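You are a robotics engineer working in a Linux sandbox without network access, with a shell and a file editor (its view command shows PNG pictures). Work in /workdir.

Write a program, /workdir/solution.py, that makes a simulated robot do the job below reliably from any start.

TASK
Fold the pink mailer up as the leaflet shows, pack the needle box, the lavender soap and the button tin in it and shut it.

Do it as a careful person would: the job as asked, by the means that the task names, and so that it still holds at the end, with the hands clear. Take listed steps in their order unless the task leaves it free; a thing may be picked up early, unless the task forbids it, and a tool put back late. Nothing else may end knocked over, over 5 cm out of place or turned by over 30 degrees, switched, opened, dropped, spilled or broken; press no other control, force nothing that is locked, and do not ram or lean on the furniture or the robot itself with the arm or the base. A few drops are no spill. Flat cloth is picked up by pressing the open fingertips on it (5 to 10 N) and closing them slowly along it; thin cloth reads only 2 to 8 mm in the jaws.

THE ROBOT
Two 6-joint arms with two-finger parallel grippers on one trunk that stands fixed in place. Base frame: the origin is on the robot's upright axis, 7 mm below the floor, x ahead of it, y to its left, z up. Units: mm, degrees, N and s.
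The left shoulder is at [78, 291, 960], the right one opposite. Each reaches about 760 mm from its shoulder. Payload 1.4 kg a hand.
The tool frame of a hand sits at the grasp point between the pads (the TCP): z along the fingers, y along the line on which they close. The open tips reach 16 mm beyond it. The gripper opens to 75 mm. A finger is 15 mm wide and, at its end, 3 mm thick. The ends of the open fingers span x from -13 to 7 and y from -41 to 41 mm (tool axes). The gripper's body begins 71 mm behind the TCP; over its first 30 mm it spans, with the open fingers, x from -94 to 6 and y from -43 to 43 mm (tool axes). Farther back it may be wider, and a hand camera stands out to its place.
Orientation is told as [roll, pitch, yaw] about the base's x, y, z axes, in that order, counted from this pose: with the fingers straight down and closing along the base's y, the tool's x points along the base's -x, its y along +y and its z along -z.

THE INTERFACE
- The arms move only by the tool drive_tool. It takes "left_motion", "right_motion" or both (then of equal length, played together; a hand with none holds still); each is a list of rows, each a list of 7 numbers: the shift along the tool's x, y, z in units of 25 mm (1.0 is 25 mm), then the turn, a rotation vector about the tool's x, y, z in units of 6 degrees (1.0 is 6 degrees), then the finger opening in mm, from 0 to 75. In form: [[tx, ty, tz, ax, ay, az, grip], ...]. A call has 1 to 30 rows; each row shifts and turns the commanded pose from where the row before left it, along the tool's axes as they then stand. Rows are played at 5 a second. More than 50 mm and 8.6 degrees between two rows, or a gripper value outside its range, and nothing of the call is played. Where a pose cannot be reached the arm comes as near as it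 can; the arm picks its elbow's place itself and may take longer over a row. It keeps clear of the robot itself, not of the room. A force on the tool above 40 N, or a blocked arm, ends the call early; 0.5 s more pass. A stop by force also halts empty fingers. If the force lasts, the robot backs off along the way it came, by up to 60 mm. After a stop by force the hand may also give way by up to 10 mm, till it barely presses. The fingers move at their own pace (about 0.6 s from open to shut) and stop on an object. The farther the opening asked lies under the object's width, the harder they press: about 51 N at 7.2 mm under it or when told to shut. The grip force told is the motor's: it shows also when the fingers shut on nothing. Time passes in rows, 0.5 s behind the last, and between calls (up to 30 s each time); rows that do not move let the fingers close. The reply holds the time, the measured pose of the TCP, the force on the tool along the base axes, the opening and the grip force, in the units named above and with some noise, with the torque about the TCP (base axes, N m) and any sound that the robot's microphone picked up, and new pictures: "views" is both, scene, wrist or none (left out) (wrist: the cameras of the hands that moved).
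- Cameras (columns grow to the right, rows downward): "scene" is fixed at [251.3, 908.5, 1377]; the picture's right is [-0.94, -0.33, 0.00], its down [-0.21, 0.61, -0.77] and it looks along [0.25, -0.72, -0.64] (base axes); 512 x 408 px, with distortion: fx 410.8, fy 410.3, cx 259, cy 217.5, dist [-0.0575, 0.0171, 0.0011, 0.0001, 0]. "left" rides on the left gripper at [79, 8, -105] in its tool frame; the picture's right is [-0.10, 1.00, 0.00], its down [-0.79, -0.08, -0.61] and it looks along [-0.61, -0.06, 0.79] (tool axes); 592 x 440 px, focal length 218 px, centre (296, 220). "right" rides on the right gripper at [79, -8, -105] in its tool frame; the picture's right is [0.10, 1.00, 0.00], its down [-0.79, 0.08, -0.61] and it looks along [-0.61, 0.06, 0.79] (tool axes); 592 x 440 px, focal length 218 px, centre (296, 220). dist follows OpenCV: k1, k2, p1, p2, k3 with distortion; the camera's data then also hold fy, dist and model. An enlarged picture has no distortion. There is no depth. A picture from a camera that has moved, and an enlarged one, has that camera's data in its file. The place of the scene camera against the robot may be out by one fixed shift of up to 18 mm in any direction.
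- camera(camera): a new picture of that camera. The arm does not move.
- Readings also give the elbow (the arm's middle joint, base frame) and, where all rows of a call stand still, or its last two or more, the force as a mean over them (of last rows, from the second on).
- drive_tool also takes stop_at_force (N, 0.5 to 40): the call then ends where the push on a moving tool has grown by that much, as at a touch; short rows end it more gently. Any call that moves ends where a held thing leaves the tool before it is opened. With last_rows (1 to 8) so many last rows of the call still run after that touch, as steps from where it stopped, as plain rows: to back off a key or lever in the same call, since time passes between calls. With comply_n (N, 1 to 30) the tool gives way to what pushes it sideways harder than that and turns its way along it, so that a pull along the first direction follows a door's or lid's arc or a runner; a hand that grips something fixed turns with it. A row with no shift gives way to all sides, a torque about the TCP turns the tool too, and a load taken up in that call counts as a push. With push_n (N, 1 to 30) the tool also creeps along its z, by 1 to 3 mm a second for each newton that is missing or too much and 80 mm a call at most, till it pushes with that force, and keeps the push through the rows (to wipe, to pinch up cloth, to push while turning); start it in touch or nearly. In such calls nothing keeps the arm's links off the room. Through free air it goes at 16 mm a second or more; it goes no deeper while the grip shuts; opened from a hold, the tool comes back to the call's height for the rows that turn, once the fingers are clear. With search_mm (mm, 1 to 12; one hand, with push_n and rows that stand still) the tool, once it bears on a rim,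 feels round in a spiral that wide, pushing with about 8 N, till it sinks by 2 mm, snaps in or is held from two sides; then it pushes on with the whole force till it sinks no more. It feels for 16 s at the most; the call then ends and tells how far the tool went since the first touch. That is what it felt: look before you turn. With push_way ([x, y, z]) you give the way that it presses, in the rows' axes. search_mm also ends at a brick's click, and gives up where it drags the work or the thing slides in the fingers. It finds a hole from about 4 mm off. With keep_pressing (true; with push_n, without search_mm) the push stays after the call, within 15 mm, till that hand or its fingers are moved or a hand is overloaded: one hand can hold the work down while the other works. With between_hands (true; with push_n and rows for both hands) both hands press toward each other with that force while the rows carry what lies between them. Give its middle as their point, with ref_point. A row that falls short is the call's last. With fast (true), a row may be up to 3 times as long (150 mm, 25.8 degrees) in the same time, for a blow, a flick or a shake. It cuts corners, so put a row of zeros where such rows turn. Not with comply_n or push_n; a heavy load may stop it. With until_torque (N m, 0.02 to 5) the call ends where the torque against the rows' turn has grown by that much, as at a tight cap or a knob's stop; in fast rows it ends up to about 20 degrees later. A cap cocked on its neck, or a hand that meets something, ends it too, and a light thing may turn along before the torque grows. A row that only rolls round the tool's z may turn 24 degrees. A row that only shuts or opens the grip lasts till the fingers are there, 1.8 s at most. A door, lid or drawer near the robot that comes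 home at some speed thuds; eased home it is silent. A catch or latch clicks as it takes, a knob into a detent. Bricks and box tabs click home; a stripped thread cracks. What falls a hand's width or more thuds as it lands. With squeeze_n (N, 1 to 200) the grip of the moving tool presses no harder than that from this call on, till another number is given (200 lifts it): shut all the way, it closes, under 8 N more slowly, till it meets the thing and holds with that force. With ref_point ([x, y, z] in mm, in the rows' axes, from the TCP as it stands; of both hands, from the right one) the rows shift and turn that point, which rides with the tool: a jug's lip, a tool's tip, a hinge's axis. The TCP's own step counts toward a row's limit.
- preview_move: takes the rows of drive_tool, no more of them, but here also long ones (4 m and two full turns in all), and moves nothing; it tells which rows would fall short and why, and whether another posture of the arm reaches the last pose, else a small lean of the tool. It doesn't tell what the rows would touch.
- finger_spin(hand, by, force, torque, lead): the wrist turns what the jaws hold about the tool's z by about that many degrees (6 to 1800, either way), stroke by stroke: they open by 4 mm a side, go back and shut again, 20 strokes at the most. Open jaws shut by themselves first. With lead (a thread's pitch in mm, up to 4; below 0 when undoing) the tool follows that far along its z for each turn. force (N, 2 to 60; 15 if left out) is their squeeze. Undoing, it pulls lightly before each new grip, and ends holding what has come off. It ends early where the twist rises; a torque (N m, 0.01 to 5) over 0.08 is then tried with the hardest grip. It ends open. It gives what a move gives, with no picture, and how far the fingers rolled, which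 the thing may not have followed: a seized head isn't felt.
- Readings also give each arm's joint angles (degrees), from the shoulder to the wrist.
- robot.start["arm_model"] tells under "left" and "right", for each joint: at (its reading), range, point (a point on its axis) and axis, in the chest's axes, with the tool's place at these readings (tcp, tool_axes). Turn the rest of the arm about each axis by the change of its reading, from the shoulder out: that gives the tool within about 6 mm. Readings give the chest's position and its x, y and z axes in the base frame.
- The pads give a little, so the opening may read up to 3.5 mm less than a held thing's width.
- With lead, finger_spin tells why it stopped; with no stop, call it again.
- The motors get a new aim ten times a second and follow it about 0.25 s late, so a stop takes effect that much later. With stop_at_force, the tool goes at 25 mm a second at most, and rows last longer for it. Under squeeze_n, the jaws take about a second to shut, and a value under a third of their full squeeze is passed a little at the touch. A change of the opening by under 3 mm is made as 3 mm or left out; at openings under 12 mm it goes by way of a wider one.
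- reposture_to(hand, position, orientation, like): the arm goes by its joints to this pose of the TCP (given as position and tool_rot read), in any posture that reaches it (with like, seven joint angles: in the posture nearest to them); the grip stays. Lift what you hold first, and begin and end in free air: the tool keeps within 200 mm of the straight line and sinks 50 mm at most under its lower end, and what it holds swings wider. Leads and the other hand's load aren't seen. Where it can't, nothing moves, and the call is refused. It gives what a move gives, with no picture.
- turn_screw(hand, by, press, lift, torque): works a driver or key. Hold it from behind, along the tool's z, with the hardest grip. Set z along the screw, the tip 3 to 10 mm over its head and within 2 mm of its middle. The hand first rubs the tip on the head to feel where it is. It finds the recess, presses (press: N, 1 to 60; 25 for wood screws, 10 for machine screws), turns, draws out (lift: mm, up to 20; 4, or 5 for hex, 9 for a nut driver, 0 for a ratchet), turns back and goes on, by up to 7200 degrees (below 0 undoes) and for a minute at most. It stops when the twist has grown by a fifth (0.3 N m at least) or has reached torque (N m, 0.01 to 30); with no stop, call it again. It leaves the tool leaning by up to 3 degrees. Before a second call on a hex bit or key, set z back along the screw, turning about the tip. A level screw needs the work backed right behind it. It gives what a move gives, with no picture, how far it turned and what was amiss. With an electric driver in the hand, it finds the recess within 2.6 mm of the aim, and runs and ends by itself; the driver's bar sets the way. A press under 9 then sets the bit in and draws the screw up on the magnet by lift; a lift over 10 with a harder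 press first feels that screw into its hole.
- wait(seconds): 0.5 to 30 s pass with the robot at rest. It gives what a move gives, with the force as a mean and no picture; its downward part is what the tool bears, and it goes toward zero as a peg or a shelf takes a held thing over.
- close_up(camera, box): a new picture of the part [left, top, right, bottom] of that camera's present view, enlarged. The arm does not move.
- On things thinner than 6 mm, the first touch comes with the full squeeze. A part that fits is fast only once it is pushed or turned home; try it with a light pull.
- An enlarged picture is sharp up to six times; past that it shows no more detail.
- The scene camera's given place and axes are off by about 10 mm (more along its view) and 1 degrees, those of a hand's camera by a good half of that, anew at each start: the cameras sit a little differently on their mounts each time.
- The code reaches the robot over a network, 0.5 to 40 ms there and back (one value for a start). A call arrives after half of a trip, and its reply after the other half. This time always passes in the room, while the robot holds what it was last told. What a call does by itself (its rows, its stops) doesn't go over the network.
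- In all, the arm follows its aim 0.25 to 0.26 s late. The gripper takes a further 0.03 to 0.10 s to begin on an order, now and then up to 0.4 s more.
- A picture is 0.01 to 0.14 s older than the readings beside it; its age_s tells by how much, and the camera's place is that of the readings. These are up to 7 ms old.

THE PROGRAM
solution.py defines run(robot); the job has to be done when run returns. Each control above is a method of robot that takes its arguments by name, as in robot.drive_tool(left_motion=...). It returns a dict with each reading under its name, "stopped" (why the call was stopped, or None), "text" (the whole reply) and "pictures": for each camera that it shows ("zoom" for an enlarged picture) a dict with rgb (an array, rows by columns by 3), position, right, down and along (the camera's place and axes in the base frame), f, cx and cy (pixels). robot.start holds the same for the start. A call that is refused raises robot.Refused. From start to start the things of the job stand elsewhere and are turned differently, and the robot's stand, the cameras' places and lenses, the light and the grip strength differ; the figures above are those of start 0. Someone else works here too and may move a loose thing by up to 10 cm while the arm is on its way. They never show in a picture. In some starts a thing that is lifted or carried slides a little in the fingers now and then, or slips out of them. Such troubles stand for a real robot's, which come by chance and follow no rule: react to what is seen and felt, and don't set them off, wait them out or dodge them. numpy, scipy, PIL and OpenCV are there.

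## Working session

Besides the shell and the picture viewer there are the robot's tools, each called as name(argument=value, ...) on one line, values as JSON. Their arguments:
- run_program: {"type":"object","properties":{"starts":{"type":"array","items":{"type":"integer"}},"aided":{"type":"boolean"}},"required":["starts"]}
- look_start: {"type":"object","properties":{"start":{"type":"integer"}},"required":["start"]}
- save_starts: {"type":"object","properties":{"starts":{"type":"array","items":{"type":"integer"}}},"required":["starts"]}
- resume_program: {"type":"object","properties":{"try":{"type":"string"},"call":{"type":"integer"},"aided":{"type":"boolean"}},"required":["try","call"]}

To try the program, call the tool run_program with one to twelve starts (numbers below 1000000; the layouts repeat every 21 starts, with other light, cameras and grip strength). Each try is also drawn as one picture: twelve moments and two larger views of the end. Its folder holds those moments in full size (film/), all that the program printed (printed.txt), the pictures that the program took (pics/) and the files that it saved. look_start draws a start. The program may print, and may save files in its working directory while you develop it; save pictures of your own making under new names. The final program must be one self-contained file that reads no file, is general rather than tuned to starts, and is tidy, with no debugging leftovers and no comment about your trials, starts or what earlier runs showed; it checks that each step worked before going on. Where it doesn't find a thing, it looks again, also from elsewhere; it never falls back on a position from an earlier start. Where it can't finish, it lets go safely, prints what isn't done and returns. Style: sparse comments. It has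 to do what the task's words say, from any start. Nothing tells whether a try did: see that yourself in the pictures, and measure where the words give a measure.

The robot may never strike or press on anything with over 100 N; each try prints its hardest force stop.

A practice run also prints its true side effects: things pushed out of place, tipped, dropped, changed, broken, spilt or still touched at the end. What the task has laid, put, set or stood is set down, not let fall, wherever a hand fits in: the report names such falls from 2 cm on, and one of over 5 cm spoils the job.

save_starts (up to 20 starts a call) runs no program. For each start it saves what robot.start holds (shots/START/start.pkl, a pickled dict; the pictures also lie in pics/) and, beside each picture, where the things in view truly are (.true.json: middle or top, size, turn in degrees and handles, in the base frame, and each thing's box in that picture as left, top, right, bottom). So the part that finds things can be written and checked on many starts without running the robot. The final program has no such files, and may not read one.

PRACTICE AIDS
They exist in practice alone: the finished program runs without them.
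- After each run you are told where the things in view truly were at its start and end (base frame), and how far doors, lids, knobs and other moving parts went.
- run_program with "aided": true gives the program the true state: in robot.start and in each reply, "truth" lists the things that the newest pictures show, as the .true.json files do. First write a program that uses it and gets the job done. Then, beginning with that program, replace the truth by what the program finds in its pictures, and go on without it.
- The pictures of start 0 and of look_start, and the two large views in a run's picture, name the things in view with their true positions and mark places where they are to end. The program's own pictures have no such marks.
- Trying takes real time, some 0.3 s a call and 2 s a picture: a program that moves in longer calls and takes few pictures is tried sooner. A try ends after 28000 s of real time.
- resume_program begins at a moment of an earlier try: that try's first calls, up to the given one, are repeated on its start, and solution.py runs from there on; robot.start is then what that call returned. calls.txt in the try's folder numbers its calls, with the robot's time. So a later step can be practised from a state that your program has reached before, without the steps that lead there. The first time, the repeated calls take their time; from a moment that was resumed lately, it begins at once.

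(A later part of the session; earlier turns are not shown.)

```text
truly, at the end (base frame, mm): pink mailer middle [462.0, 71.0, 737.0], turned -97.0 degrees; needle box middle [512.0, -295.0, 752.0], turned -106.0 degrees; pink mailer inside top [465.0, 70.0, 739.0], turned -97.0 degrees; lavender soap middle [601.0, -326.0, 752.0], turned -115.0 degrees; button tin middle [422.0, -263.0, 752.0], turned -110.0 degrees; pink mailer right front ear middle [355.0, -37.0, 737.0], turned to -0.0 degrees (shut 90.0, open 0.0); pink mailer front wall middle [370.0, 83.0, 737.0], turned to 0.0 degrees (shut 90.0, open 0.0); pink mailer right inner wall middle [434.0, -142.0, 737.0], turned to 0.0 degrees (shut 90.0, open 0.0); pink mailer right wall top middle [439.0, -103.0, 737.0], turned to 0.0 degrees (shut 90.0, open 0.0); narrow cream board middle [512.0, -295.0, 740.0], turned -110.0 degrees; pink mailer right outer wall middle [444.0, -63.0, 737.0], turned to -0.0 degrees (shut 90.0, open 0.0); pink mailer left front ear middle [386.0, 202.0, 737.0], turned to -0.0 degrees (shut 90.0, open 0.0); pink mailer left outer wall middle [479.0, 204.0, 737.0], turned to -0.0 degrees (shut 90.0, open 0.0); pink mailer right back ear middle [537.0, -60.0, 737.0], turned to 0.0 degrees (shut 90.0, open 0.0); pink mailer back wall middle [554.0, 59.0, 737.0], turned to -0.0 degrees (shut 90.0, open 0.0); pink mailer left wall top middle [484.0, 244.0, 737.0], turned to 0.0 degrees (shut 90.0, open 0.0)
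truly, parts that move: pink mailer right front ear turns from 90 (shut) to 0 (open) degrees: -0 at the start, -0 to -0 on the way, -0 at the end; pink mailer front wall turns from 90 (shut) to 0 (open) degrees: 0 at the start, 0 to 0 on the way, 0 at the end; pink mailer right inner wall turns from 90 (shut) to 0 (open) degrees: 0 at the start, 0 to 0 on the way, 0 at the end; pink mailer right wall top turns from 90 (shut) to 0 (open) degrees: 0 at the start, 0 to 0 on the way, 0 at the end; pink mailer right outer wall turns from 90 (shut) to 0 (open) degrees: -0 at the start, -0 to -0 on the way, -0 at the end; pink mailer left front ear turns from 90 (shut) to 0 (open) degrees: -0 at the start, -0 to -0 on the way, -0 at the end; pink mailer left outer wall turns from 90 (shut) to 0 (open) degrees: -0 at the start, -0 to -0 on the way, -0 at the end; pink mailer right back ear turns from 90 (shut) to 0 (open) degrees: 0 at the start, 0 to 0 on the way, 0 at the end
Traceback (most recent call last):
  File "solution.py", line 2278, in <module>
    for n in 'roll_side','tuck_in': loud(n)
                                    ^^^^
NameError: name 'loud' is not defined. Did you mean: 'round'?

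start 11: the program crashed; ended at 0 s after 0 calls; force stops 0; side effects: none; picture: runs/093_start11/film.png
truly, at the start (base frame, mm): pink mailer middle [363.0, 178.0, 736.0], turned -151.0 degrees; needle box middle [429.0, -196.0, 750.0], turned 81.0 degrees; pink mailer inside top [365.0, 174.0, 737.0], turned -151.0 degrees; lavender soap middle [336.0, -175.0, 751.0], turned 72.0 degrees; button tin middle [521.0, -217.0, 751.0], turned 77.0 degrees; pink mailer right outer wall middle [245.0, 112.0, 736.0], turned to -0.0 degrees (shut 90.0, open 0.0); pink mailer right back ear middle [302.0, 39.0, 736.0], turned to 0.0 degrees (shut 90.0, open 0.0); narrow cream board middle [429.0, -196.0, 738.0], turned 77.0 degrees; pink mailer right wall top middle [210.0, 93.0, 736.0], turned to -0.0 degrees (shut 90.0, open 0.0); pink mailer back wall middle [408.0, 96.0, 736.0], turned to -0.0 degrees (shut 90.0, open 0.0); pink mailer right lid wing middle [352.0, -39.0, 736.0], turned to 0.0 degrees (shut 90.0, open 0.0); pink mailer right front ear middle [213.0, 200.0, 736.0], turned to -0.0 degrees (shut 90.0, open 0.0); pink mailer right inner wall middle [176.0, 74.0, 736.0], turned to -0.0 degrees (shut 90.0, open 0.0); pink mailer front wall middle [318.0, 259.0, 736.0], turned to 0.0 degrees (shut 90.0, open 0.0); pink mailer tuck flap middle [495.0, -61.0, 736.0], turned to -0.0 degrees (shut 90.0, open 0.0); pink mailer lid middle [452.0, 16.0, 736.0], turned to -0.0 degrees (shut 90.0, open 0.0)
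truly, at the end (base frame, mm): pink mailer middle [363.0, 178.0, 736.0], turned -151.0 degrees; needle box middle [429.0, -196.0, 750.0], turned 81.0 degrees; pink mailer inside top [365.0, 174.0, 737.0], turned -151.0 degrees; lavender soap middle [336.0, -175.0, 751.0], turned 72.0 degrees; button tin middle [521.0, -217.0, 751.0], turned 77.0 degrees; pink mailer right outer wall middle [245.0, 112.0, 736.0], turned to -0.0 degrees (shut 90.0, open 0.0); pink mailer right back ear middle [302.0, 39.0, 736.0], turned to 0.0 degrees (shut 90.0, open 0.0); narrow cream board middle [429.0, -196.0, 738.0], turned 77.0 degrees; pink mailer right wall top middle [210.0, 93.0, 736.0], turned to -0.0 degrees (shut 90.0, open 0.0); pink mailer back wall middle [408.0, 96.0, 736.0], turned to -0.0 degrees (shut 90.0, open 0.0); pink mailer right lid wing middle [352.0, -39.0, 736.0], turned to 0.0 degrees (shut 90.0, open 0.0); pink mailer right front ear middle [213.0, 200.0, 736.0], turned to -0.0 degrees (shut 90.0, open 0.0); pink mailer right inner wall middle [176.0, 74.0, 736.0], turned to -0.0 degrees (shut 90.0, open 0.0); pink mailer front wall middle [318.0, 259.0, 736.0], turned to 0.0 degrees (shut 90.0, open 0.0); pink mailer tuck flap middle [495.0, -61.0, 736.0], turned to -0.0 degrees (shut 90.0, open 0.0); pink mailer lid middle [452.0, 16.0, 736.0], turned to -0.0 degrees (shut 90.0, open 0.0)
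truly, parts that move: pink mailer right outer wall turns from 90 (shut) to 0 (open) degrees: -0 at the start, -0 to -0 on the way, -0 at the end; pink mailer right back ear turns from 90 (shut) to 0 (open) degrees: 0 at the start, 0 to 0 on the way, 0 at the end; pink mailer right wall top turns from 90 (shut) to 0 (open) degrees: -0 at the start, -0 to -0 on the way, -0 at the end; pink mailer back wall turns from 90 (shut) to 0 (open) degrees: -0 at the start, -0 to -0 on the way, -0 at the end; pink mailer right lid wing turns from 90 (shut) to 0 (open) degrees: 0 at the start, 0 to 0 on the way, 0 at the end; pink mailer right front ear turns from 90 (shut) to 0 (open) degrees: -0 at the start, -0 to -0 on the way, -0 at the end; pink mailer right inner wall turns from 90 (shut) to 0 (open) degrees: -0 at the start, -0 to -0 on the way, -0 at the end; pink mailer front wall turns from 90 (shut) to 0 (open) degrees: 0 at the start, 0 to 0 on the way, 0 at the end
Traceback (most recent call last):
  File "solution.py", line 2278, in <module>
    for n in 'roll_side','tuck_in': loud(n)
                                    ^^^^
NameError: name 'loud' is not defined. Did you mean: 'round'?

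start 12: the program crashed; ended at 0 s after 0 calls; force stops 0; side effects: none; picture: runs/093_start12/film.png
truly, at the start (base frame, mm): pink mailer middle [401.0, 77.0, 746.0], turned -139.0 degrees; needle box middle [497.0, -351.0, 761.0], turned 1.0 degrees; pink mailer inside top [403.0, 74.0, 748.0], turned -139.0 degrees; lavender soap middle [502.0, -256.0, 761.0], turned -8.0 degrees; button tin middle [492.0, -446.0, 761.0], turned -3.0 degrees; pink mailer right front ear middle [250.0, 68.0, 746.0], turned to -0.0 degrees (shut 90.0, open 0.0); pink mailer right outer wall middle [298.0, -11.0, 746.0], turned to -0.0 degrees (shut 90.0, open 0.0); pink mailer right wall top middle [268.0, -37.0, 746.0], turned to 0.0 degrees (shut 90.0, open 0.0); pink mailer right inner wall middle [238.0, -62.0, 746.0], turned to 0.0 degrees (shut 90.0, open 0.0); pink mailer front wall middle [340.0, 148.0, 746.0], turned to 0.0 degrees (shut 90.0, open 0.0); pink mailer right back ear middle [369.0, -70.0, 746.0], turned to 0.0 degrees (shut 90.0, open 0.0); pink mailer back wall middle [461.0, 7.0, 746.0], turned to -0.0 degrees (shut 90.0, open 0.0); pink mailer right lid wing middle [434.0, -137.0, 746.0], turned to 0.0 degrees (shut 90.0, open 0.0); pink mailer left front ear middle [432.0, 225.0, 746.0], turned to -0.0 degrees (shut 90.0, open 0.0); pink mailer left outer wall middle [503.0, 165.0, 746.0], turned to -0.0 degrees (shut 90.0, open 0.0); narrow cream board middle [497.0, -351.0, 749.0], turned -3.0 degrees
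truly, at the end (base frame, mm): pink mailer middle [401.0, 77.0, 746.0], turned -139.0 degrees; needle box middle [497.0, -351.0, 761.0], turned 1.0 degrees; pink mailer inside top [403.0, 74.0, 748.0], turned -139.0 degrees; lavender soap middle [502.0, -256.0, 761.0], turned -8.0 degrees; button tin middle [492.0, -446.0, 761.0], turned -3.0 degrees; pink mailer right front ear middle [250.0, 68.0, 746.0], turned to -0.0 degrees (shut 90.0, open 0.0); pink mailer right outer wall middle [298.0, -11.0, 746.0], turned to -0.0 degrees (shut 90.0, open 0.0); pink mailer right wall top middle [268.0, -37.0, 746.0], turned to 0.0 degrees (shut 90.0, open 0.0); pink mailer right inner wall middle [238.0, -62.0, 746.0], turned to 0.0 degrees (shut 90.0, open 0.0); pink mailer front wall middle [340.0, 148.0, 746.0], turned to 0.0 degrees (shut 90.0, open 0.0); pink mailer right back ear middle [369.0, -70.0, 746.0], turned to 0.0 degrees (shut 90.0, open 0.0); pink mailer back wall middle [461.0, 7.0, 746.0], turned to -0.0 degrees (shut 90.0, open 0.0); pink mailer right lid wing middle [434.0, -137.0, 746.0], turned to 0.0 degrees (shut 90.0, open 0.0); pink mailer left front ear middle [432.0, 225.0, 746.0], turned to -0.0 degrees (shut 90.0, open 0.0); pink mailer left outer wall middle [503.0, 165.0, 746.0], turned to -0.0 degrees (shut 90.0, open 0.0); narrow cream board middle [497.0, -351.0, 749.0], turned -3.0 degrees
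truly, parts that move: pink mailer right front ear turns from 90 (shut) to 0 (open) degrees: -0 at the start, -0 to -0 on the way, -0 at the end; pink mailer right outer wall turns from 90 (shut) to 0 (open) degrees: -0 at the start, -0 to -0 on the way, -0 at the end; pink mailer right wall top turns from 90 (shut) to 0 (open) degrees: 0 at the start, 0 to 0 on the way, 0 at the end; pink mailer right inner wall turns from 90 (shut) to 0 (open) degrees: 0 at the start, 0 to 0 on the way, 0 at the end; pink mailer front wall turns from 90 (shut) to 0 (open) degrees: 0 at the start, 0 to 0 on the way, 0 at the end; pink mailer right back ear turns from 90 (shut) to 0 (open) degrees: 0 at the start, 0 to 0 on the way, 0 at the end; pink mailer back wall turns from 90 (shut) to 0 (open) degrees: -0 at the start, -0 to -0 on the way, -0 at the end; pink mailer right lid wing turns from 90 (shut) to 0 (open) degrees: 0 at the start, 0 to 0 on the way, 0 at the end
Traceback (most recent call last):
  File "solution.py", line 2278, in <module>
    for n in 'roll_side','tuck_in': loud(n)
                                    ^^^^
NameError: name 'loud' is not defined. Did you mean: 'round'?

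start 13: the program crashed; ended at 0 s after 0 calls; force stops 0; side effects: none; picture: runs/093_start13/film.png
truly, at the start (base frame, mm): pink mailer middle [427.0, 121.0, 751.0], turned -63.0 degrees; needle box middle [382.0, -280.0, 765.0], turned 104.0 degrees; pink mailer inside top [430.0, 123.0, 752.0], turned -63.0 degrees; lavender soap middle [289.0, -296.0, 766.0], turned 95.0 degrees; button tin middle [476.0, -264.0, 766.0], turned 100.0 degrees; narrow cream board middle [382.0, -280.0, 753.0], turned 100.0 degrees; pink mailer front wall middle [344.0, 79.0, 751.0], turned to 0.0 degrees (shut 90.0, open 0.0); pink mailer right front ear middle [398.0, -28.0, 751.0], turned to -0.0 degrees (shut 90.0, open 0.0); pink mailer left front ear middle [291.0, 187.0, 751.0], turned to -0.0 degrees (shut 90.0, open 0.0); pink mailer right outer wall middle [487.0, 0.0, 751.0], turned to -0.0 degrees (shut 90.0, open 0.0); pink mailer left outer wall middle [366.0, 241.0, 751.0], turned to -0.0 degrees (shut 90.0, open 0.0); pink mailer right wall top middle [505.0, -36.0, 751.0], turned to 0.0 degrees (shut 90.0, open 0.0); pink mailer right inner wall middle [522.0, -71.0, 751.0], turned to 0.0 degrees (shut 90.0, open 0.0); pink mailer left wall top middle [348.0, 277.0, 751.0], turned to 0.0 degrees (shut 90.0, open 0.0); pink mailer back wall middle [510.0, 162.0, 751.0], turned to -0.0 degrees (shut 90.0, open 0.0); pink mailer left inner wall middle [331.0, 312.0, 751.0], turned to 0.0 degrees (shut 90.0, open 0.0)
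truly, at the end (base frame, mm): pink mailer middle [427.0, 121.0, 751.0], turned -63.0 degrees; needle box middle [382.0, -280.0, 765.0], turned 104.0 degrees; pink mailer inside top [430.0, 123.0, 752.0], turned -63.0 degrees; lavender soap middle [289.0, -296.0, 766.0], turned 95.0 degrees; button tin middle [476.0, -264.0, 766.0], turned 100.0 degrees; narrow cream board middle [382.0, -280.0, 753.0], turned 100.0 degrees; pink mailer front wall middle [344.0, 79.0, 751.0], turned to 0.0 degrees (shut 90.0, open 0.0); pink mailer right front ear middle [398.0, -28.0, 751.0], turned to -0.0 degrees (shut 90.0, open 0.0); pink mailer left front ear middle [291.0, 187.0, 751.0], turned to -0.0 degrees (shut 90.0, open 0.0); pink mailer right outer wall middle [487.0, 0.0, 751.0], turned to -0.0 degrees (shut 90.0, open 0.0); pink mailer left outer wall middle [366.0, 241.0, 751.0], turned to -0.0 degrees (shut 90.0, open 0.0); pink mailer right wall top middle [505.0, -36.0, 751.0], turned to 0.0 degrees (shut 90.0, open 0.0); pink mailer right inner wall middle [522.0, -71.0, 751.0], turned to 0.0 degrees (shut 90.0, open 0.0); pink mailer left wall top middle [348.0, 277.0, 751.0], turned to 0.0 degrees (shut 90.0, open 0.0); pink mailer back wall middle [510.0, 162.0, 751.0], turned to -0.0 degrees (shut 90.0, open 0.0); pink mailer left inner wall middle [331.0, 312.0, 751.0], turned to 0.0 degrees (shut 90.0, open 0.0)
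truly, parts that move: pink mailer front wall turns from 90 (shut) to 0 (open) degrees: 0 at the start, 0 to 0 on the way, 0 at the end; pink mailer right front ear turns from 90 (shut) to 0 (open) degrees: -0 at the start, -0 to -0 on the way, -0 at the end; pink mailer left front ear turns from 90 (shut) to 0 (open) degrees: -0 at the start, -0 to -0 on the way, -0 at the end; pink mailer right outer wall turns from 90 (shut) to 0 (open) degrees: -0 at the start, -0 to -0 on the way, -0 at the end; pink mailer left outer wall turns from 90 (shut) to 0 (open) degrees: -0 at the start, -0 to -0 on the way, -0 at the end; pink mailer right wall top turns from 90 (shut) to 0 (open) degrees: 0 at the start, 0 to 0 on the way, 0 at the end; pink mailer right inner wall turns from 90 (shut) to 0 (open) degrees: 0 at the start, 0 to 0 on the way, 0 at the end; pink mailer left wall top turns from 90 (shut) to 0 (open) degrees: 0 at the start, 0 to 0 on the way, 0 at the end
Traceback (most recent call last):
  File "solution.py", line 2278, in <module>
    for n in 'roll_side','tuck_in': loud(n)
                                    ^^^^
NameError: name 'loud' is not defined. Did you mean: 'round'?

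start 14: the program crashed; ended at 0 s after 0 calls; force stops 0; side effects: none; picture: runs/093_start14/film.png
truly, at the start (base frame, mm): pink mailer middle [331.0, 326.0, 745.0], turned -72.0 degrees; needle box middle [515.0, -26.0, 760.0], turned -94.0 degrees; pink mailer inside top [334.0, 328.0, 747.0], turned -72.0 degrees; lavender soap middle [609.0, -39.0, 760.0], turned -103.0 degrees; button tin middle [421.0, -12.0, 760.0], turned -98.0 degrees; pink mailer front wall middle [243.0, 297.0, 745.0], turned to 0.0 degrees (shut 90.0, open 0.0); pink mailer right front ear middle [281.0, 184.0, 745.0], turned to -0.0 degrees (shut 90.0, open 0.0); pink mailer right outer wall middle [373.0, 198.0, 745.0], turned to -0.0 degrees (shut 90.0, open 0.0); pink mailer right wall top middle [385.0, 160.0, 745.0], turned to 0.0 degrees (shut 90.0, open 0.0); pink mailer back wall middle [419.0, 355.0, 745.0], turned to -0.0 degrees (shut 90.0, open 0.0); pink mailer left front ear middle [206.0, 412.0, 745.0], turned to -0.0 degrees (shut 90.0, open 0.0); pink mailer right back ear middle [455.0, 241.0, 745.0], turned to 0.0 degrees (shut 90.0, open 0.0); pink mailer left outer wall middle [289.0, 455.0, 745.0], turned to -0.0 degrees (shut 90.0, open 0.0); pink mailer right inner wall middle [397.0, 123.0, 745.0], turned to 0.0 degrees (shut 90.0, open 0.0); pink mailer left back ear middle [380.0, 469.0, 745.0], turned to 0.0 degrees (shut 90.0, open 0.0); pink mailer left wall top middle [276.0, 492.0, 745.0], turned to 0.0 degrees (shut 90.0, open 0.0)
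truly, at the end (base frame, mm): pink mailer middle [331.0, 326.0, 745.0], turned -72.0 degrees; needle box middle [515.0, -26.0, 760.0], turned -94.0 degrees; pink mailer inside top [334.0, 328.0, 747.0], turned -72.0 degrees; lavender soap middle [609.0, -39.0, 760.0], turned -103.0 degrees; button tin middle [421.0, -12.0, 760.0], turned -98.0 degrees; pink mailer front wall middle [243.0, 297.0, 745.0], turned to 0.0 degrees (shut 90.0, open 0.0); pink mailer right front ear middle [281.0, 184.0, 745.0], turned to -0.0 degrees (shut 90.0, open 0.0); pink mailer right outer wall middle [373.0, 198.0, 745.0], turned to -0.0 degrees (shut 90.0, open 0.0); pink mailer right wall top middle [385.0, 160.0, 745.0], turned to 0.0 degrees (shut 90.0, open 0.0); pink mailer back wall middle [419.0, 355.0, 745.0], turned to -0.0 degrees (shut 90.0, open 0.0); pink mailer left front ear middle [206.0, 412.0, 745.0], turned to -0.0 degrees (shut 90.0, open 0.0); pink mailer right back ear middle [455.0, 241.0, 745.0], turned to 0.0 degrees (shut 90.0, open 0.0); pink mailer left outer wall middle [289.0, 455.0, 745.0], turned to -0.0 degrees (shut 90.0, open 0.0); pink mailer right inner wall middle [397.0, 123.0, 745.0], turned to 0.0 degrees (shut 90.0, open 0.0); pink mailer left back ear middle [380.0, 469.0, 745.0], turned to 0.0 degrees (shut 90.0, open 0.0); pink mailer left wall top middle [276.0, 492.0, 745.0], turned to 0.0 degrees (shut 90.0, open 0.0)
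truly, parts that move: pink mailer front wall turns from 90 (shut) to 0 (open) degrees: 0 at the start, 0 to 0 on the way, 0 at the end; pink mailer right front ear turns from 90 (shut) to 0 (open) degrees: -0 at the start, -0 to -0 on the way, -0 at the end; pink mailer right outer wall turns from 90 (shut) to 0 (open) degrees: -0 at the start, -0 to -0 on the way, -0 at the end; pink mailer right wall top turns from 90 (shut) to 0 (open) degrees: 0 at the start, 0 to 0 on the way, 0 at the end; pink mailer back wall turns from 90 (shut) to 0 (open) degrees: -0 at the start, -0 to -0 on the way, -0 at the end; pink mailer left front ear turns from 90 (shut) to 0 (open) degrees: -0 at the start, -0 to -0 on the way, -0 at the end; pink mailer right back ear turns from 90 (shut) to 0 (open) degrees: 0 at the start, 0 to 0 on the way, 0 at the end; pink mailer left outer wall turns from 90 (shut) to 0 (open) degrees: -0 at the start, -0 to -0 on the way, -0 at the end
Traceback (most recent call last):
  File "solution.py", line 2278, in <module>
    for n in 'roll_side','tuck_in': loud(n)
                                    ^^^^
NameError: name 'loud' is not defined. Did you mean: 'round'?

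start 15: the program crashed; ended at 0 s after 0 calls; force stops 0; side effects: none; picture: runs/093_start15/film.png
truly, at the start (base frame, mm): pink mailer middle [299.0, 142.0, 750.0], turned -65.0 degrees; needle box middle [433.0, -287.0, 764.0], turned 162.0 degrees; pink mailer inside top [303.0, 143.0, 751.0], turned -65.0 degrees; lavender soap middle [398.0, -375.0, 765.0], turned 153.0 degrees; button tin middle [468.0, -199.0, 765.0], turned 158.0 degrees; pink mailer right outer wall middle [356.0, 19.0, 750.0], turned to -0.0 degrees (shut 90.0, open 0.0); pink mailer front wall middle [215.0, 103.0, 750.0], turned to 0.0 degrees (shut 90.0, open 0.0); pink mailer back wall middle [384.0, 180.0, 750.0], turned to -0.0 degrees (shut 90.0, open 0.0); pink mailer right front ear middle [266.0, -6.0, 750.0], turned to -0.0 degrees (shut 90.0, open 0.0); pink mailer right back ear middle [433.0, 71.0, 750.0], turned to 0.0 degrees (shut 90.0, open 0.0); pink mailer right wall top middle [372.0, -17.0, 750.0], turned to 0.0 degrees (shut 90.0, open 0.0); pink mailer right inner wall middle [389.0, -53.0, 750.0], turned to 0.0 degrees (shut 90.0, open 0.0); pink mailer left outer wall middle [243.0, 264.0, 750.0], turned to -0.0 degrees (shut 90.0, open 0.0); pink mailer left front ear middle [166.0, 212.0, 750.0], turned to -0.0 degrees (shut 90.0, open 0.0); narrow cream board middle [433.0, -287.0, 752.0], turned 158.0 degrees; pink mailer left back ear middle [332.0, 289.0, 750.0], turned to 0.0 degrees (shut 90.0, open 0.0)
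truly, at the end (base frame, mm): pink mailer middle [299.0, 142.0, 750.0], turned -65.0 degrees; needle box middle [433.0, -287.0, 764.0], turned 162.0 degrees; pink mailer inside top [303.0, 143.0, 751.0], turned -65.0 degrees; lavender soap middle [398.0, -375.0, 765.0], turned 153.0 degrees; button tin middle [468.0, -199.0, 765.0], turned 158.0 degrees; pink mailer right outer wall middle [356.0, 19.0, 750.0], turned to -0.0 degrees (shut 90.0, open 0.0); pink mailer front wall middle [215.0, 103.0, 750.0], turned to 0.0 degrees (shut 90.0, open 0.0); pink mailer back wall middle [384.0, 180.0, 750.0], turned to -0.0 degrees (shut 90.0, open 0.0); pink mailer right front ear middle [266.0, -6.0, 750.0], turned to -0.0 degrees (shut 90.0, open 0.0); pink mailer right back ear middle [433.0, 71.0, 750.0], turned to 0.0 degrees (shut 90.0, open 0.0); pink mailer right wall top middle [372.0, -17.0, 750.0], turned to 0.0 degrees (shut 90.0, open 0.0); pink mailer right inner wall middle [389.0, -53.0, 750.0], turned to 0.0 degrees (shut 90.0, open 0.0); pink mailer left outer wall middle [243.0, 264.0, 750.0], turned to -0.0 degrees (shut 90.0, open 0.0); pink mailer left front ear middle [166.0, 212.0, 750.0], turned to -0.0 degrees (shut 90.0, open 0.0); narrow cream board middle [433.0, -287.0, 752.0], turned 158.0 degrees; pink mailer left back ear middle [332.0, 289.0, 750.0], turned to 0.0 degrees (shut 90.0, open 0.0)
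truly, parts that move: pink mailer right outer wall turns from 90 (shut) to 0 (open) degrees: -0 at the start, -0 to -0 on the way, -0 at the end; pink mailer front wall turns from 90 (shut) to 0 (open) degrees: 0 at the start, 0 to 0 on the way, 0 at the end; pink mailer back wall turns from 90 (shut) to 0 (open) degrees: -0 at the start, -0 to -0 on the way, -0 at the end; pink mailer right front ear turns from 90 (shut) to 0 (open) degrees: -0 at the start, -0 to -0 on the way, -0 at the end; pink mailer right back ear turns from 90 (shut) to 0 (open) degrees: 0 at the start, 0 to 0 on the way, 0 at the end; pink mailer right wall top turns from 90 (shut) to 0 (open) degrees: 0 at the start, 0 to 0 on the way, 0 at the end; pink mailer right inner wall turns from 90 (shut) to 0 (open) degrees: 0 at the start, 0 to 0 on the way, 0 at the end; pink mailer left outer wall turns from 90 (shut) to 0 (open) degrees: -0 at the start, -0 to -0 on the way, -0 at the end
Traceback (most recent call last):
  File "solution.py", line 2278, in <module>
    for n in 'roll_side','tuck_in': loud(n)
                                    ^^^^
NameError: name 'loud' is not defined. Did you mean: 'round'?

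start 17: the program crashed; ended at 0 s after 0 calls; force stops 0; side effects: none; picture: runs/093_start17/film.png
truly, at the start (base frame, mm): pink mailer middle [473.0, 138.0, 741.0], turned -36.0 degrees; needle box middle [463.0, -274.0, 756.0], turned -169.0 degrees; pink mailer inside top [475.0, 142.0, 743.0], turned -36.0 degrees; lavender soap middle [475.0, -368.0, 756.0], turned -178.0 degrees; button tin middle [451.0, -179.0, 756.0], turned -173.0 degrees; pink mailer left front ear middle [322.0, 136.0, 741.0], turned to -0.0 degrees (shut 90.0, open 0.0); pink mailer left outer wall middle [364.0, 218.0, 741.0], turned to -0.0 degrees (shut 90.0, open 0.0); pink mailer front wall middle [418.0, 64.0, 741.0], turned to 0.0 degrees (shut 90.0, open 0.0); pink mailer left wall top middle [332.0, 242.0, 741.0], turned to 0.0 degrees (shut 90.0, open 0.0); pink mailer left inner wall middle [300.0, 265.0, 741.0], turned to 0.0 degrees (shut 90.0, open 0.0); pink mailer left back ear middle [430.0, 283.0, 741.0], turned to 0.0 degrees (shut 90.0, open 0.0); pink mailer back wall middle [528.0, 213.0, 741.0], turned to -0.0 degrees (shut 90.0, open 0.0); pink mailer right front ear middle [515.0, -7.0, 741.0], turned to -0.0 degrees (shut 90.0, open 0.0); pink mailer right outer wall middle [582.0, 59.0, 741.0], turned to -0.0 degrees (shut 90.0, open 0.0); pink mailer left lid wing middle [489.0, 354.0, 741.0], turned to 0.0 degrees (shut 90.0, open 0.0); pink mailer right back ear middle [624.0, 141.0, 741.0], turned to 0.0 degrees (shut 90.0, open 0.0)
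truly, at the end (base frame, mm): pink mailer middle [473.0, 138.0, 741.0], turned -36.0 degrees; needle box middle [463.0, -274.0, 756.0], turned -169.0 degrees; pink mailer inside top [475.0, 142.0, 743.0], turned -36.0 degrees; lavender soap middle [475.0, -368.0, 756.0], turned -178.0 degrees; button tin middle [451.0, -179.0, 756.0], turned -173.0 degrees; pink mailer left front ear middle [322.0, 136.0, 741.0], turned to -0.0 degrees (shut 90.0, open 0.0); pink mailer left outer wall middle [364.0, 218.0, 741.0], turned to -0.0 degrees (shut 90.0, open 0.0); pink mailer front wall middle [418.0, 64.0, 741.0], turned to 0.0 degrees (shut 90.0, open 0.0); pink mailer left wall top middle [332.0, 242.0, 741.0], turned to 0.0 degrees (shut 90.0, open 0.0); pink mailer left inner wall middle [300.0, 265.0, 741.0], turned to 0.0 degrees (shut 90.0, open 0.0); pink mailer left back ear middle [430.0, 283.0, 741.0], turned to 0.0 degrees (shut 90.0, open 0.0); pink mailer back wall middle [528.0, 213.0, 741.0], turned to -0.0 degrees (shut 90.0, open 0.0); pink mailer right front ear middle [515.0, -7.0, 741.0], turned to -0.0 degrees (shut 90.0, open 0.0); pink mailer right outer wall middle [582.0, 59.0, 741.0], turned to -0.0 degrees (shut 90.0, open 0.0); pink mailer left lid wing middle [489.0, 354.0, 741.0], turned to 0.0 degrees (shut 90.0, open 0.0); pink mailer right back ear middle [624.0, 141.0, 741.0], turned to 0.0 degrees (shut 90.0, open 0.0)
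truly, parts that move: pink mailer left front ear turns from 90 (shut) to 0 (open) degrees: -0 at the start, -0 to -0 on the way, -0 at the end; pink mailer left outer wall turns from 90 (shut) to 0 (open) degrees: -0 at the start, -0 to -0 on the way, -0 at the end; pink mailer front wall turns from 90 (shut) to 0 (open) degrees: 0 at the start, 0 to 0 on the way, 0 at the end; pink mailer left wall top turns from 90 (shut) to 0 (open) degrees: 0 at the start, 0 to 0 on the way, 0 at the end; pink mailer left inner wall turns from 90 (shut) to 0 (open) degrees: 0 at the start, 0 to 0 on the way, 0 at the end; pink mailer left back ear turns from 90 (shut) to 0 (open) degrees: 0 at the start, 0 to 0 on the way, 0 at the end; pink mailer back wall turns from 90 (shut) to 0 (open) degrees: -0 at the start, -0 to -0 on the way, -0 at the end; pink mailer right front ear turns from 90 (shut) to 0 (open) degrees: -0 at the start, -0 to -0 on the way, -0 at the end
Traceback (most recent call last):
  File "solution.py", line 2278, in <module>
    for n in 'roll_side','tuck_in': loud(n)
                                    ^^^^
NameError: name 'loud' is not defined. Did you mean: 'round'?
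```

```bash
cd /workdir && sed -n 1,7p exp/e42.py >> exp/dbg.py && cat > exp/chk.py <<'EOF'
import runpy,dis,builtins,types,sys
g=runpy.run_path('/workdir/solution.py');assert 'run' in g
def walk(c):
    for i in dis.get_instructions(c):
        if i.opname=='LOAD_GLOBAL' and i.argval not in g and not hasattr(builtins,i.argval): print('UNDEFINED',i.argval,c.co_name)
    for k in c.co_consts:
        if isinstance(k,types.CodeType): walk(k)
walk(compile(open('/workdir/solution.py').read(),'s','exec'))
EOF
cat > build.sh <<'EOF'
#!/bin/bash
cd /workdir; cat src/*.py exp/dbg.py > /tmp/l.py
if [ -z "$1" ]; then cat src/*.py | grep -v '# DEBUG$' > solution.py; else cat /tmp/l.py "$@" > solution.py; fi
python3 exp/chk.py
EOF
./build.sh; ./build.sh exp/full.py; cat > /tmp/a.py <<'EOF'
import os;os.chdir('/tmp')
exec(open('/workdir/exp/sim.py').read().split('Rig.view=')[0])
class F(Fake):
    def camera(s,camera): return s.start
f=F();r=Rig(f);adopt(r);print(fmt(discover(r)))
try: run(f)
except Exception: traceback.print_exc(limit=-2)
EOF
python3 /tmp/a.py 2>&1 | tail
```

```text
Traceback (most recent call last):
  File "/tmp/a.py", line 5, in <module>
    f=F();r=Rig(f);adopt(r);print(fmt(discover(r)))
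                   ^^^^^
NameError: name 'adopt' is not defined
```

```bash
cd /workdir && sed -i 's/adopt(r);/f.P={a.side:[a.command[0]-a.command[1]@TIP,a.command[1]] for a in r.arms};/' /tmp/a.py && cp /tmp/a.py exp/smoke.py && python3 /tmp/a.py 2>&1 | tail
```

```text
Traceback (most recent call last):
  File "<string>", line 2140, in run
  File "<string>", line 2246, in _note_survey
KeyError: 'pink mailer'
[416.  82. 742.] y-93.0 
   calibrate 0.29 0.86
```

run_program(starts=[1,3,6,7,9,10,11,12,13,14,15,17], aided=true)

```text
start 1: the program ran to its end; ended at 1394 s after 556 calls; force stops 0; side effects: none; picture: runs/094_start1/film.png
truly, at the start (base frame, mm): pink mailer middle [431.0, 182.0, 750.0], turned -70.0 degrees; needle box middle [375.0, -245.0, 764.0], turned 26.0 degrees; pink mailer inside top [435.0, 183.0, 751.0], turned -70.0 degrees; lavender soap middle [340.0, -157.0, 765.0], turned 17.0 degrees; button tin middle [411.0, -333.0, 765.0], turned 22.0 degrees; pink mailer front wall middle [344.0, 150.0, 750.0], turned to 0.0 degrees (shut 90.0, open 0.0); pink mailer right front ear middle [386.0, 37.0, 750.0], turned to -0.0 degrees (shut 90.0, open 0.0); narrow cream board middle [375.0, -245.0, 752.0], turned 22.0 degrees; pink mailer left front ear middle [304.0, 263.0, 750.0], turned to -0.0 degrees (shut 90.0, open 0.0); pink mailer right outer wall middle [477.0, 55.0, 750.0], turned to -0.0 degrees (shut 90.0, open 0.0); pink mailer right wall top middle [491.0, 17.0, 750.0], turned to 0.0 degrees (shut 90.0, open 0.0); pink mailer right inner wall middle [504.0, -20.0, 750.0], turned to 0.0 degrees (shut 90.0, open 0.0); pink mailer left outer wall middle [385.0, 309.0, 750.0], turned to -0.0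 degrees (shut 90.0, open 0.0); pink mailer back wall middle [519.0, 213.0, 750.0], turned to -0.0 degrees (shut 90.0, open 0.0); pink mailer right back ear middle [558.0, 100.0, 750.0], turned to 0.0 degrees (shut 90.0, open 0.0); pink mailer left wall top middle [372.0, 346.0, 750.0], turned to 0.0 degrees (shut 90.0, open 0.0)
truly, at the end (base frame, mm): pink mailer middle [280.0, -11.0, 750.0], turned -71.0 degrees; needle box middle [376.0, -248.0, 764.0], turned 26.0 degrees; pink mailer inside top [283.0, -10.0, 751.0], turned -71.0 degrees; lavender soap middle [349.0, -189.0, 765.0], turned 16.0 degrees; button tin middle [412.0, -336.0, 765.0], turned 22.0 degrees; narrow cream board middle [376.0, -248.0, 752.0], turned 22.0 degrees; pink mailer right inner wall middle [332.0, -162.0, 838.0], turned to 47.4 degrees (shut 90.0, open 0.0); pink mailer left lid wing middle [372.0, 141.0, 840.0], turned to 0.6 degrees (shut 90.0, open 0.0); pink mailer right wall top middle [331.0, -159.0, 800.0], turned to -0.2 degrees (shut 90.0, open 0.0); pink mailer left inner wall middle [210.0, 191.0, 752.0], turned to 1.0 degrees (shut 90.0, open 0.0); pink mailer right outer wall middle [321.0, -130.0, 774.0], turned to 40.9 degrees (shut 90.0, open 0.0); pink mailer right front ear middle [279.0, -115.0, 787.0], turned to 82.2 degrees (shut 90.0, open 0.0); pink mailer left wall top middle [223.0, 154.0, 751.0], turned to 1.0 degrees (shut 90.0, open 0.0); pink mailer left back ear middle [294.0, 98.0, 792.0], turned to 80.9 degrees (shut 90.0, open 0.0); pink mailer right back ear middle [359.0, -89.0, 792.0], turned to 79.1 degrees (shut 90.0, open 0.0); pink mailer right lid wing middle [446.0, -75.0, 840.0], turned to -0.1 degrees (shut 90.0, open 0.0)
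truly, parts that move: pink mailer front wall turns from 90 (shut) to 0 (open) degrees: 0 at the start, 0 to 156.7 on the way, 85.6 at the end; pink mailer right front ear turns from 90 (shut) to 0 (open) degrees: -0 at the start, -62.5 to 144.6 on the way, 82.2 at the end; pink mailer left front ear turns from 90 (shut) to 0 (open) degrees: -0 at the start, -62.5 to 144.9 on the way, 76.9 at the end; pink mailer right outer wall turns from 90 (shut) to 0 (open) degrees: -0 at the start, -0 to 90.4 on the way, 40.9 at the end; pink mailer right wall top turns from 90 (shut) to 0 (open) degrees: 0 at the start, -9.8 to 48 on the way, -0.2 at the end; pink mailer right inner wall turns from 90 (shut) to 0 (open) degrees: 0 at the start, 0 to 138 on the way, 47.4 at the end; pink mailer left outer wall turns from 90 (shut) to 0 (open) degrees: -0 at the start, -0 to 13.8 on the way, 0.6 at the end; pink mailer back wall turns from 90 (shut) to 0 (open) degrees: -0 at the start, -0.4 to 147.4 on the way, 64.4 at the end
Stopped: roll_side keeps failing. Not done: folding the mailer up, packing the needle box, packing the lavender soap, packing the button tin, shutting the mailer
DONE

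start 3: the program ran to its end; ended at 1778 s after 729 calls; force stops 0; side effects: none; picture: runs/094_start3/film.png
truly, at the start (base frame, mm): pink mailer middle [438.0, 219.0, 732.0], turned -35.0 degrees; needle box middle [556.0, -175.0, 746.0], turned -98.0 degrees; pink mailer inside top [440.0, 222.0, 733.0], turned -35.0 degrees; lavender soap middle [649.0, -195.0, 747.0], turned -107.0 degrees; button tin middle [464.0, -155.0, 747.0], turned -102.0 degrees; pink mailer front wall middle [385.0, 143.0, 732.0], turned to 0.0 degrees (shut 90.0, open 0.0); pink mailer left front ear middle [287.0, 212.0, 732.0], turned to -0.0 degrees (shut 90.0, open 0.0); pink mailer left outer wall middle [327.0, 296.0, 732.0], turned to -0.0 degrees (shut 90.0, open 0.0); pink mailer right front ear middle [485.0, 75.0, 732.0], turned to -0.0 degrees (shut 90.0, open 0.0); pink mailer left wall top middle [294.0, 318.0, 732.0], turned to 0.0 degrees (shut 90.0, open 0.0); pink mailer left inner wall middle [262.0, 341.0, 732.0], turned to 0.0 degrees (shut 90.0, open 0.0); pink mailer right outer wall middle [549.0, 142.0, 732.0], turned to -0.0 degrees (shut 90.0, open 0.0); pink mailer back wall middle [491.0, 296.0, 732.0], turned to -0.0 degrees (shut 90.0, open 0.0); pink mailer left back ear middle [391.0, 363.0, 732.0], turned to 0.0 degrees (shut 90.0, open 0.0); pink mailer right wall top middle [582.0, 120.0, 732.0], turned to 0.0 degrees (shut 90.0, open 0.0); pink mailer right back ear middle [589.0, 226.0, 732.0], turned to 0.0 degrees (shut 90.0, open 0.0)
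truly, at the end (base frame, mm): pink mailer left wall top middle [381.0, 204.0, 805.0], turned to 86.3 degrees (shut 90.0, open 0.0); pink mailer left outer wall middle [380.0, 207.0, 768.0], turned to 89.6 degrees (shut 90.0, open 0.0); pink mailer left lid wing middle [384.0, 196.0, 779.0], turned to 89.7 degrees (shut 90.0, open 0.0); pink mailer lid middle [414.0, 115.0, 807.0], turned to 87.1 degrees (shut 90.0, open 0.0); pink mailer back wall middle [466.0, 134.0, 768.0], turned to 90.9 degrees (shut 90.0, open 0.0); pink mailer tuck flap middle [363.0, 96.0, 775.0], turned to 92.4 degrees (shut 90.0, open 0.0); pink mailer front wall middle [361.0, 95.0, 768.0], turned to 89.3 degrees (shut 90.0, open 0.0); narrow cream board middle [557.0, -174.0, 734.0], turned -103.0 degrees
truly, parts that move: pink mailer front wall turns from 90 (shut) to 0 (open) degrees: 0 at the start, 0 to 154.8 on the way, 89.3 at the end; pink mailer left front ear turns from 90 (shut) to 0 (open) degrees: -0 at the start, -56.3 to 144.2 on the way, 89.5 at the end; pink mailer left outer wall turns from 90 (shut) to 0 (open) degrees: -0 at the start, -0.1 to 90.4 on the way, 89.6 at the end; pink mailer right front ear turns from 90 (shut) to 0 (open) degrees: -0 at the start, -56.3 to 144.4 on the way, 89.5 at the end; pink mailer left wall top turns from 90 (shut) to 0 (open) degrees: 0 at the start, 0 to 90.2 on the way, 86.3 at the end; pink mailer left inner wall turns from 90 (shut) to 0 (open) degrees: 0 at the start, 0 to 138.6 on the way, 93.1 at the end; pink mailer right outer wall turns from 90 (shut) to 0 (open) degrees: -0 at the start, -1.3 to 90.3 on the way, 89.6 at the end; pink mailer back wall turns from 90 (shut) to 0 (open) degrees: -0 at the start, -0.4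 to 145.2 on the way, 90.9 at the end
The mailer is folded, packed and shut.
DONE

start 6: the program ran to its end; ended at 473 s after 170 calls; force stops 0; side effects: none; picture: runs/094_start6/film.png
truly, at the start (base frame, mm): pink mailer middle [423.0, 362.0, 743.0], turned -53.0 degrees; needle box middle [594.0, -40.0, 757.0], turned -168.0 degrees; pink mailer inside top [426.0, 364.0, 744.0], turned -53.0 degrees; lavender soap middle [608.0, -134.0, 758.0], turned -177.0 degrees; button tin middle [580.0, 54.0, 758.0], turned -172.0 degrees; pink mailer front wall middle [349.0, 306.0, 743.0], turned to 0.0 degrees (shut 90.0, open 0.0); pink mailer right front ear middle [422.0, 211.0, 743.0], turned to -0.0 degrees (shut 90.0, open 0.0); pink mailer left front ear middle [277.0, 402.0, 743.0], turned to -0.0 degrees (shut 90.0, open 0.0); pink mailer right outer wall middle [504.0, 254.0, 743.0], turned to -0.0 degrees (shut 90.0, open 0.0); pink mailer right wall top middle [528.0, 222.0, 743.0], turned to 0.0 degrees (shut 90.0, open 0.0); pink mailer right inner wall middle [552.0, 191.0, 743.0], turned to 0.0 degrees (shut 90.0, open 0.0); pink mailer left outer wall middle [341.0, 469.0, 743.0], turned to -0.0 degrees (shut 90.0, open 0.0); pink mailer back wall middle [497.0, 418.0, 743.0], turned to -0.0 degrees (shut 90.0, open 0.0); pink mailer right back ear middle [568.0, 321.0, 743.0], turned to 0.0 degrees (shut 90.0, open 0.0); pink mailer left wall top middle [317.0, 501.0, 743.0], turned to 0.0 degrees (shut 90.0, open 0.0); pink mailer left back ear middle [423.0, 513.0, 743.0], turned to 0.0 degrees (shut 90.0, open 0.0)
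truly, at the end (base frame, mm): pink mailer middle [423.0, 362.0, 743.0], turned -53.0 degrees; needle box middle [594.0, -40.0, 757.0], turned -168.0 degrees; pink mailer inside top [426.0, 364.0, 744.0], turned -53.0 degrees; lavender soap middle [608.0, -134.0, 758.0], turned -177.0 degrees; pink mailer left outer wall middle [341.0, 469.0, 743.0], turned to -0.0 degrees (shut 90.0, open 0.0); pink mailer left front ear middle [277.0, 402.0, 743.0], turned to -0.0 degrees (shut 90.0, open 0.0); pink mailer left wall top middle [317.0, 501.0, 743.0], turned to 0.0 degrees (shut 90.0, open 0.0); pink mailer left inner wall middle [293.0, 532.0, 743.0], turned to 0.0 degrees (shut 90.0, open 0.0); pink mailer front wall middle [349.0, 306.0, 743.0], turned to 0.0 degrees (shut 90.0, open 0.0); pink mailer left back ear middle [423.0, 513.0, 743.0], turned to 0.0 degrees (shut 90.0, open 0.0); pink mailer back wall middle [497.0, 418.0, 743.0], turned to -0.0 degrees (shut 90.0, open 0.0); pink mailer left lid wing middle [500.0, 564.0, 743.0], turned to 0.0 degrees (shut 90.0, open 0.0); pink mailer right front ear middle [422.0, 211.0, 743.0], turned to -0.0 degrees (shut 90.0, open 0.0); pink mailer right outer wall middle [504.0, 254.0, 743.0], turned to -0.0 degrees (shut 90.0, open 0.0); pink mailer lid middle [569.0, 473.0, 743.0], turned to -0.0 degrees (shut 90.0, open 0.0); pink mailer right back ear middle [568.0, 321.0, 743.0], turned to 0.0 degrees (shut 90.0, open 0.0)
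truly, parts that move: pink mailer front wall turns from 90 (shut) to 0 (open) degrees: 0 at the start, 0 to 0 on the way, 0 at the end; pink mailer right front ear turns from 90 (shut) to 0 (open) degrees: -0 at the start, -0 to -0 on the way, -0 at the end; pink mailer left front ear turns from 90 (shut) to 0 (open) degrees: -0 at the start, -0 to -0 on the way, -0 at the end; pink mailer right outer wall turns from 90 (shut) to 0 (open) degrees: -0 at the start, -0 to -0 on the way, -0 at the end; pink mailer right wall top turns from 90 (shut) to 0 (open) degrees: 0 at the start, 0 to 0 on the way, 0 at the end; pink mailer right inner wall turns from 90 (shut) to 0 (open) degrees: 0 at the start, 0 to 0 on the way, 0 at the end; pink mailer left outer wall turns from 90 (shut) to 0 (open) degrees: -0 at the start, -0 to -0 on the way, -0 at the end; pink mailer back wall turns from 90 (shut) to 0 (open) degrees: -0 at the start, -0 to -0 on the way, -0 at the end
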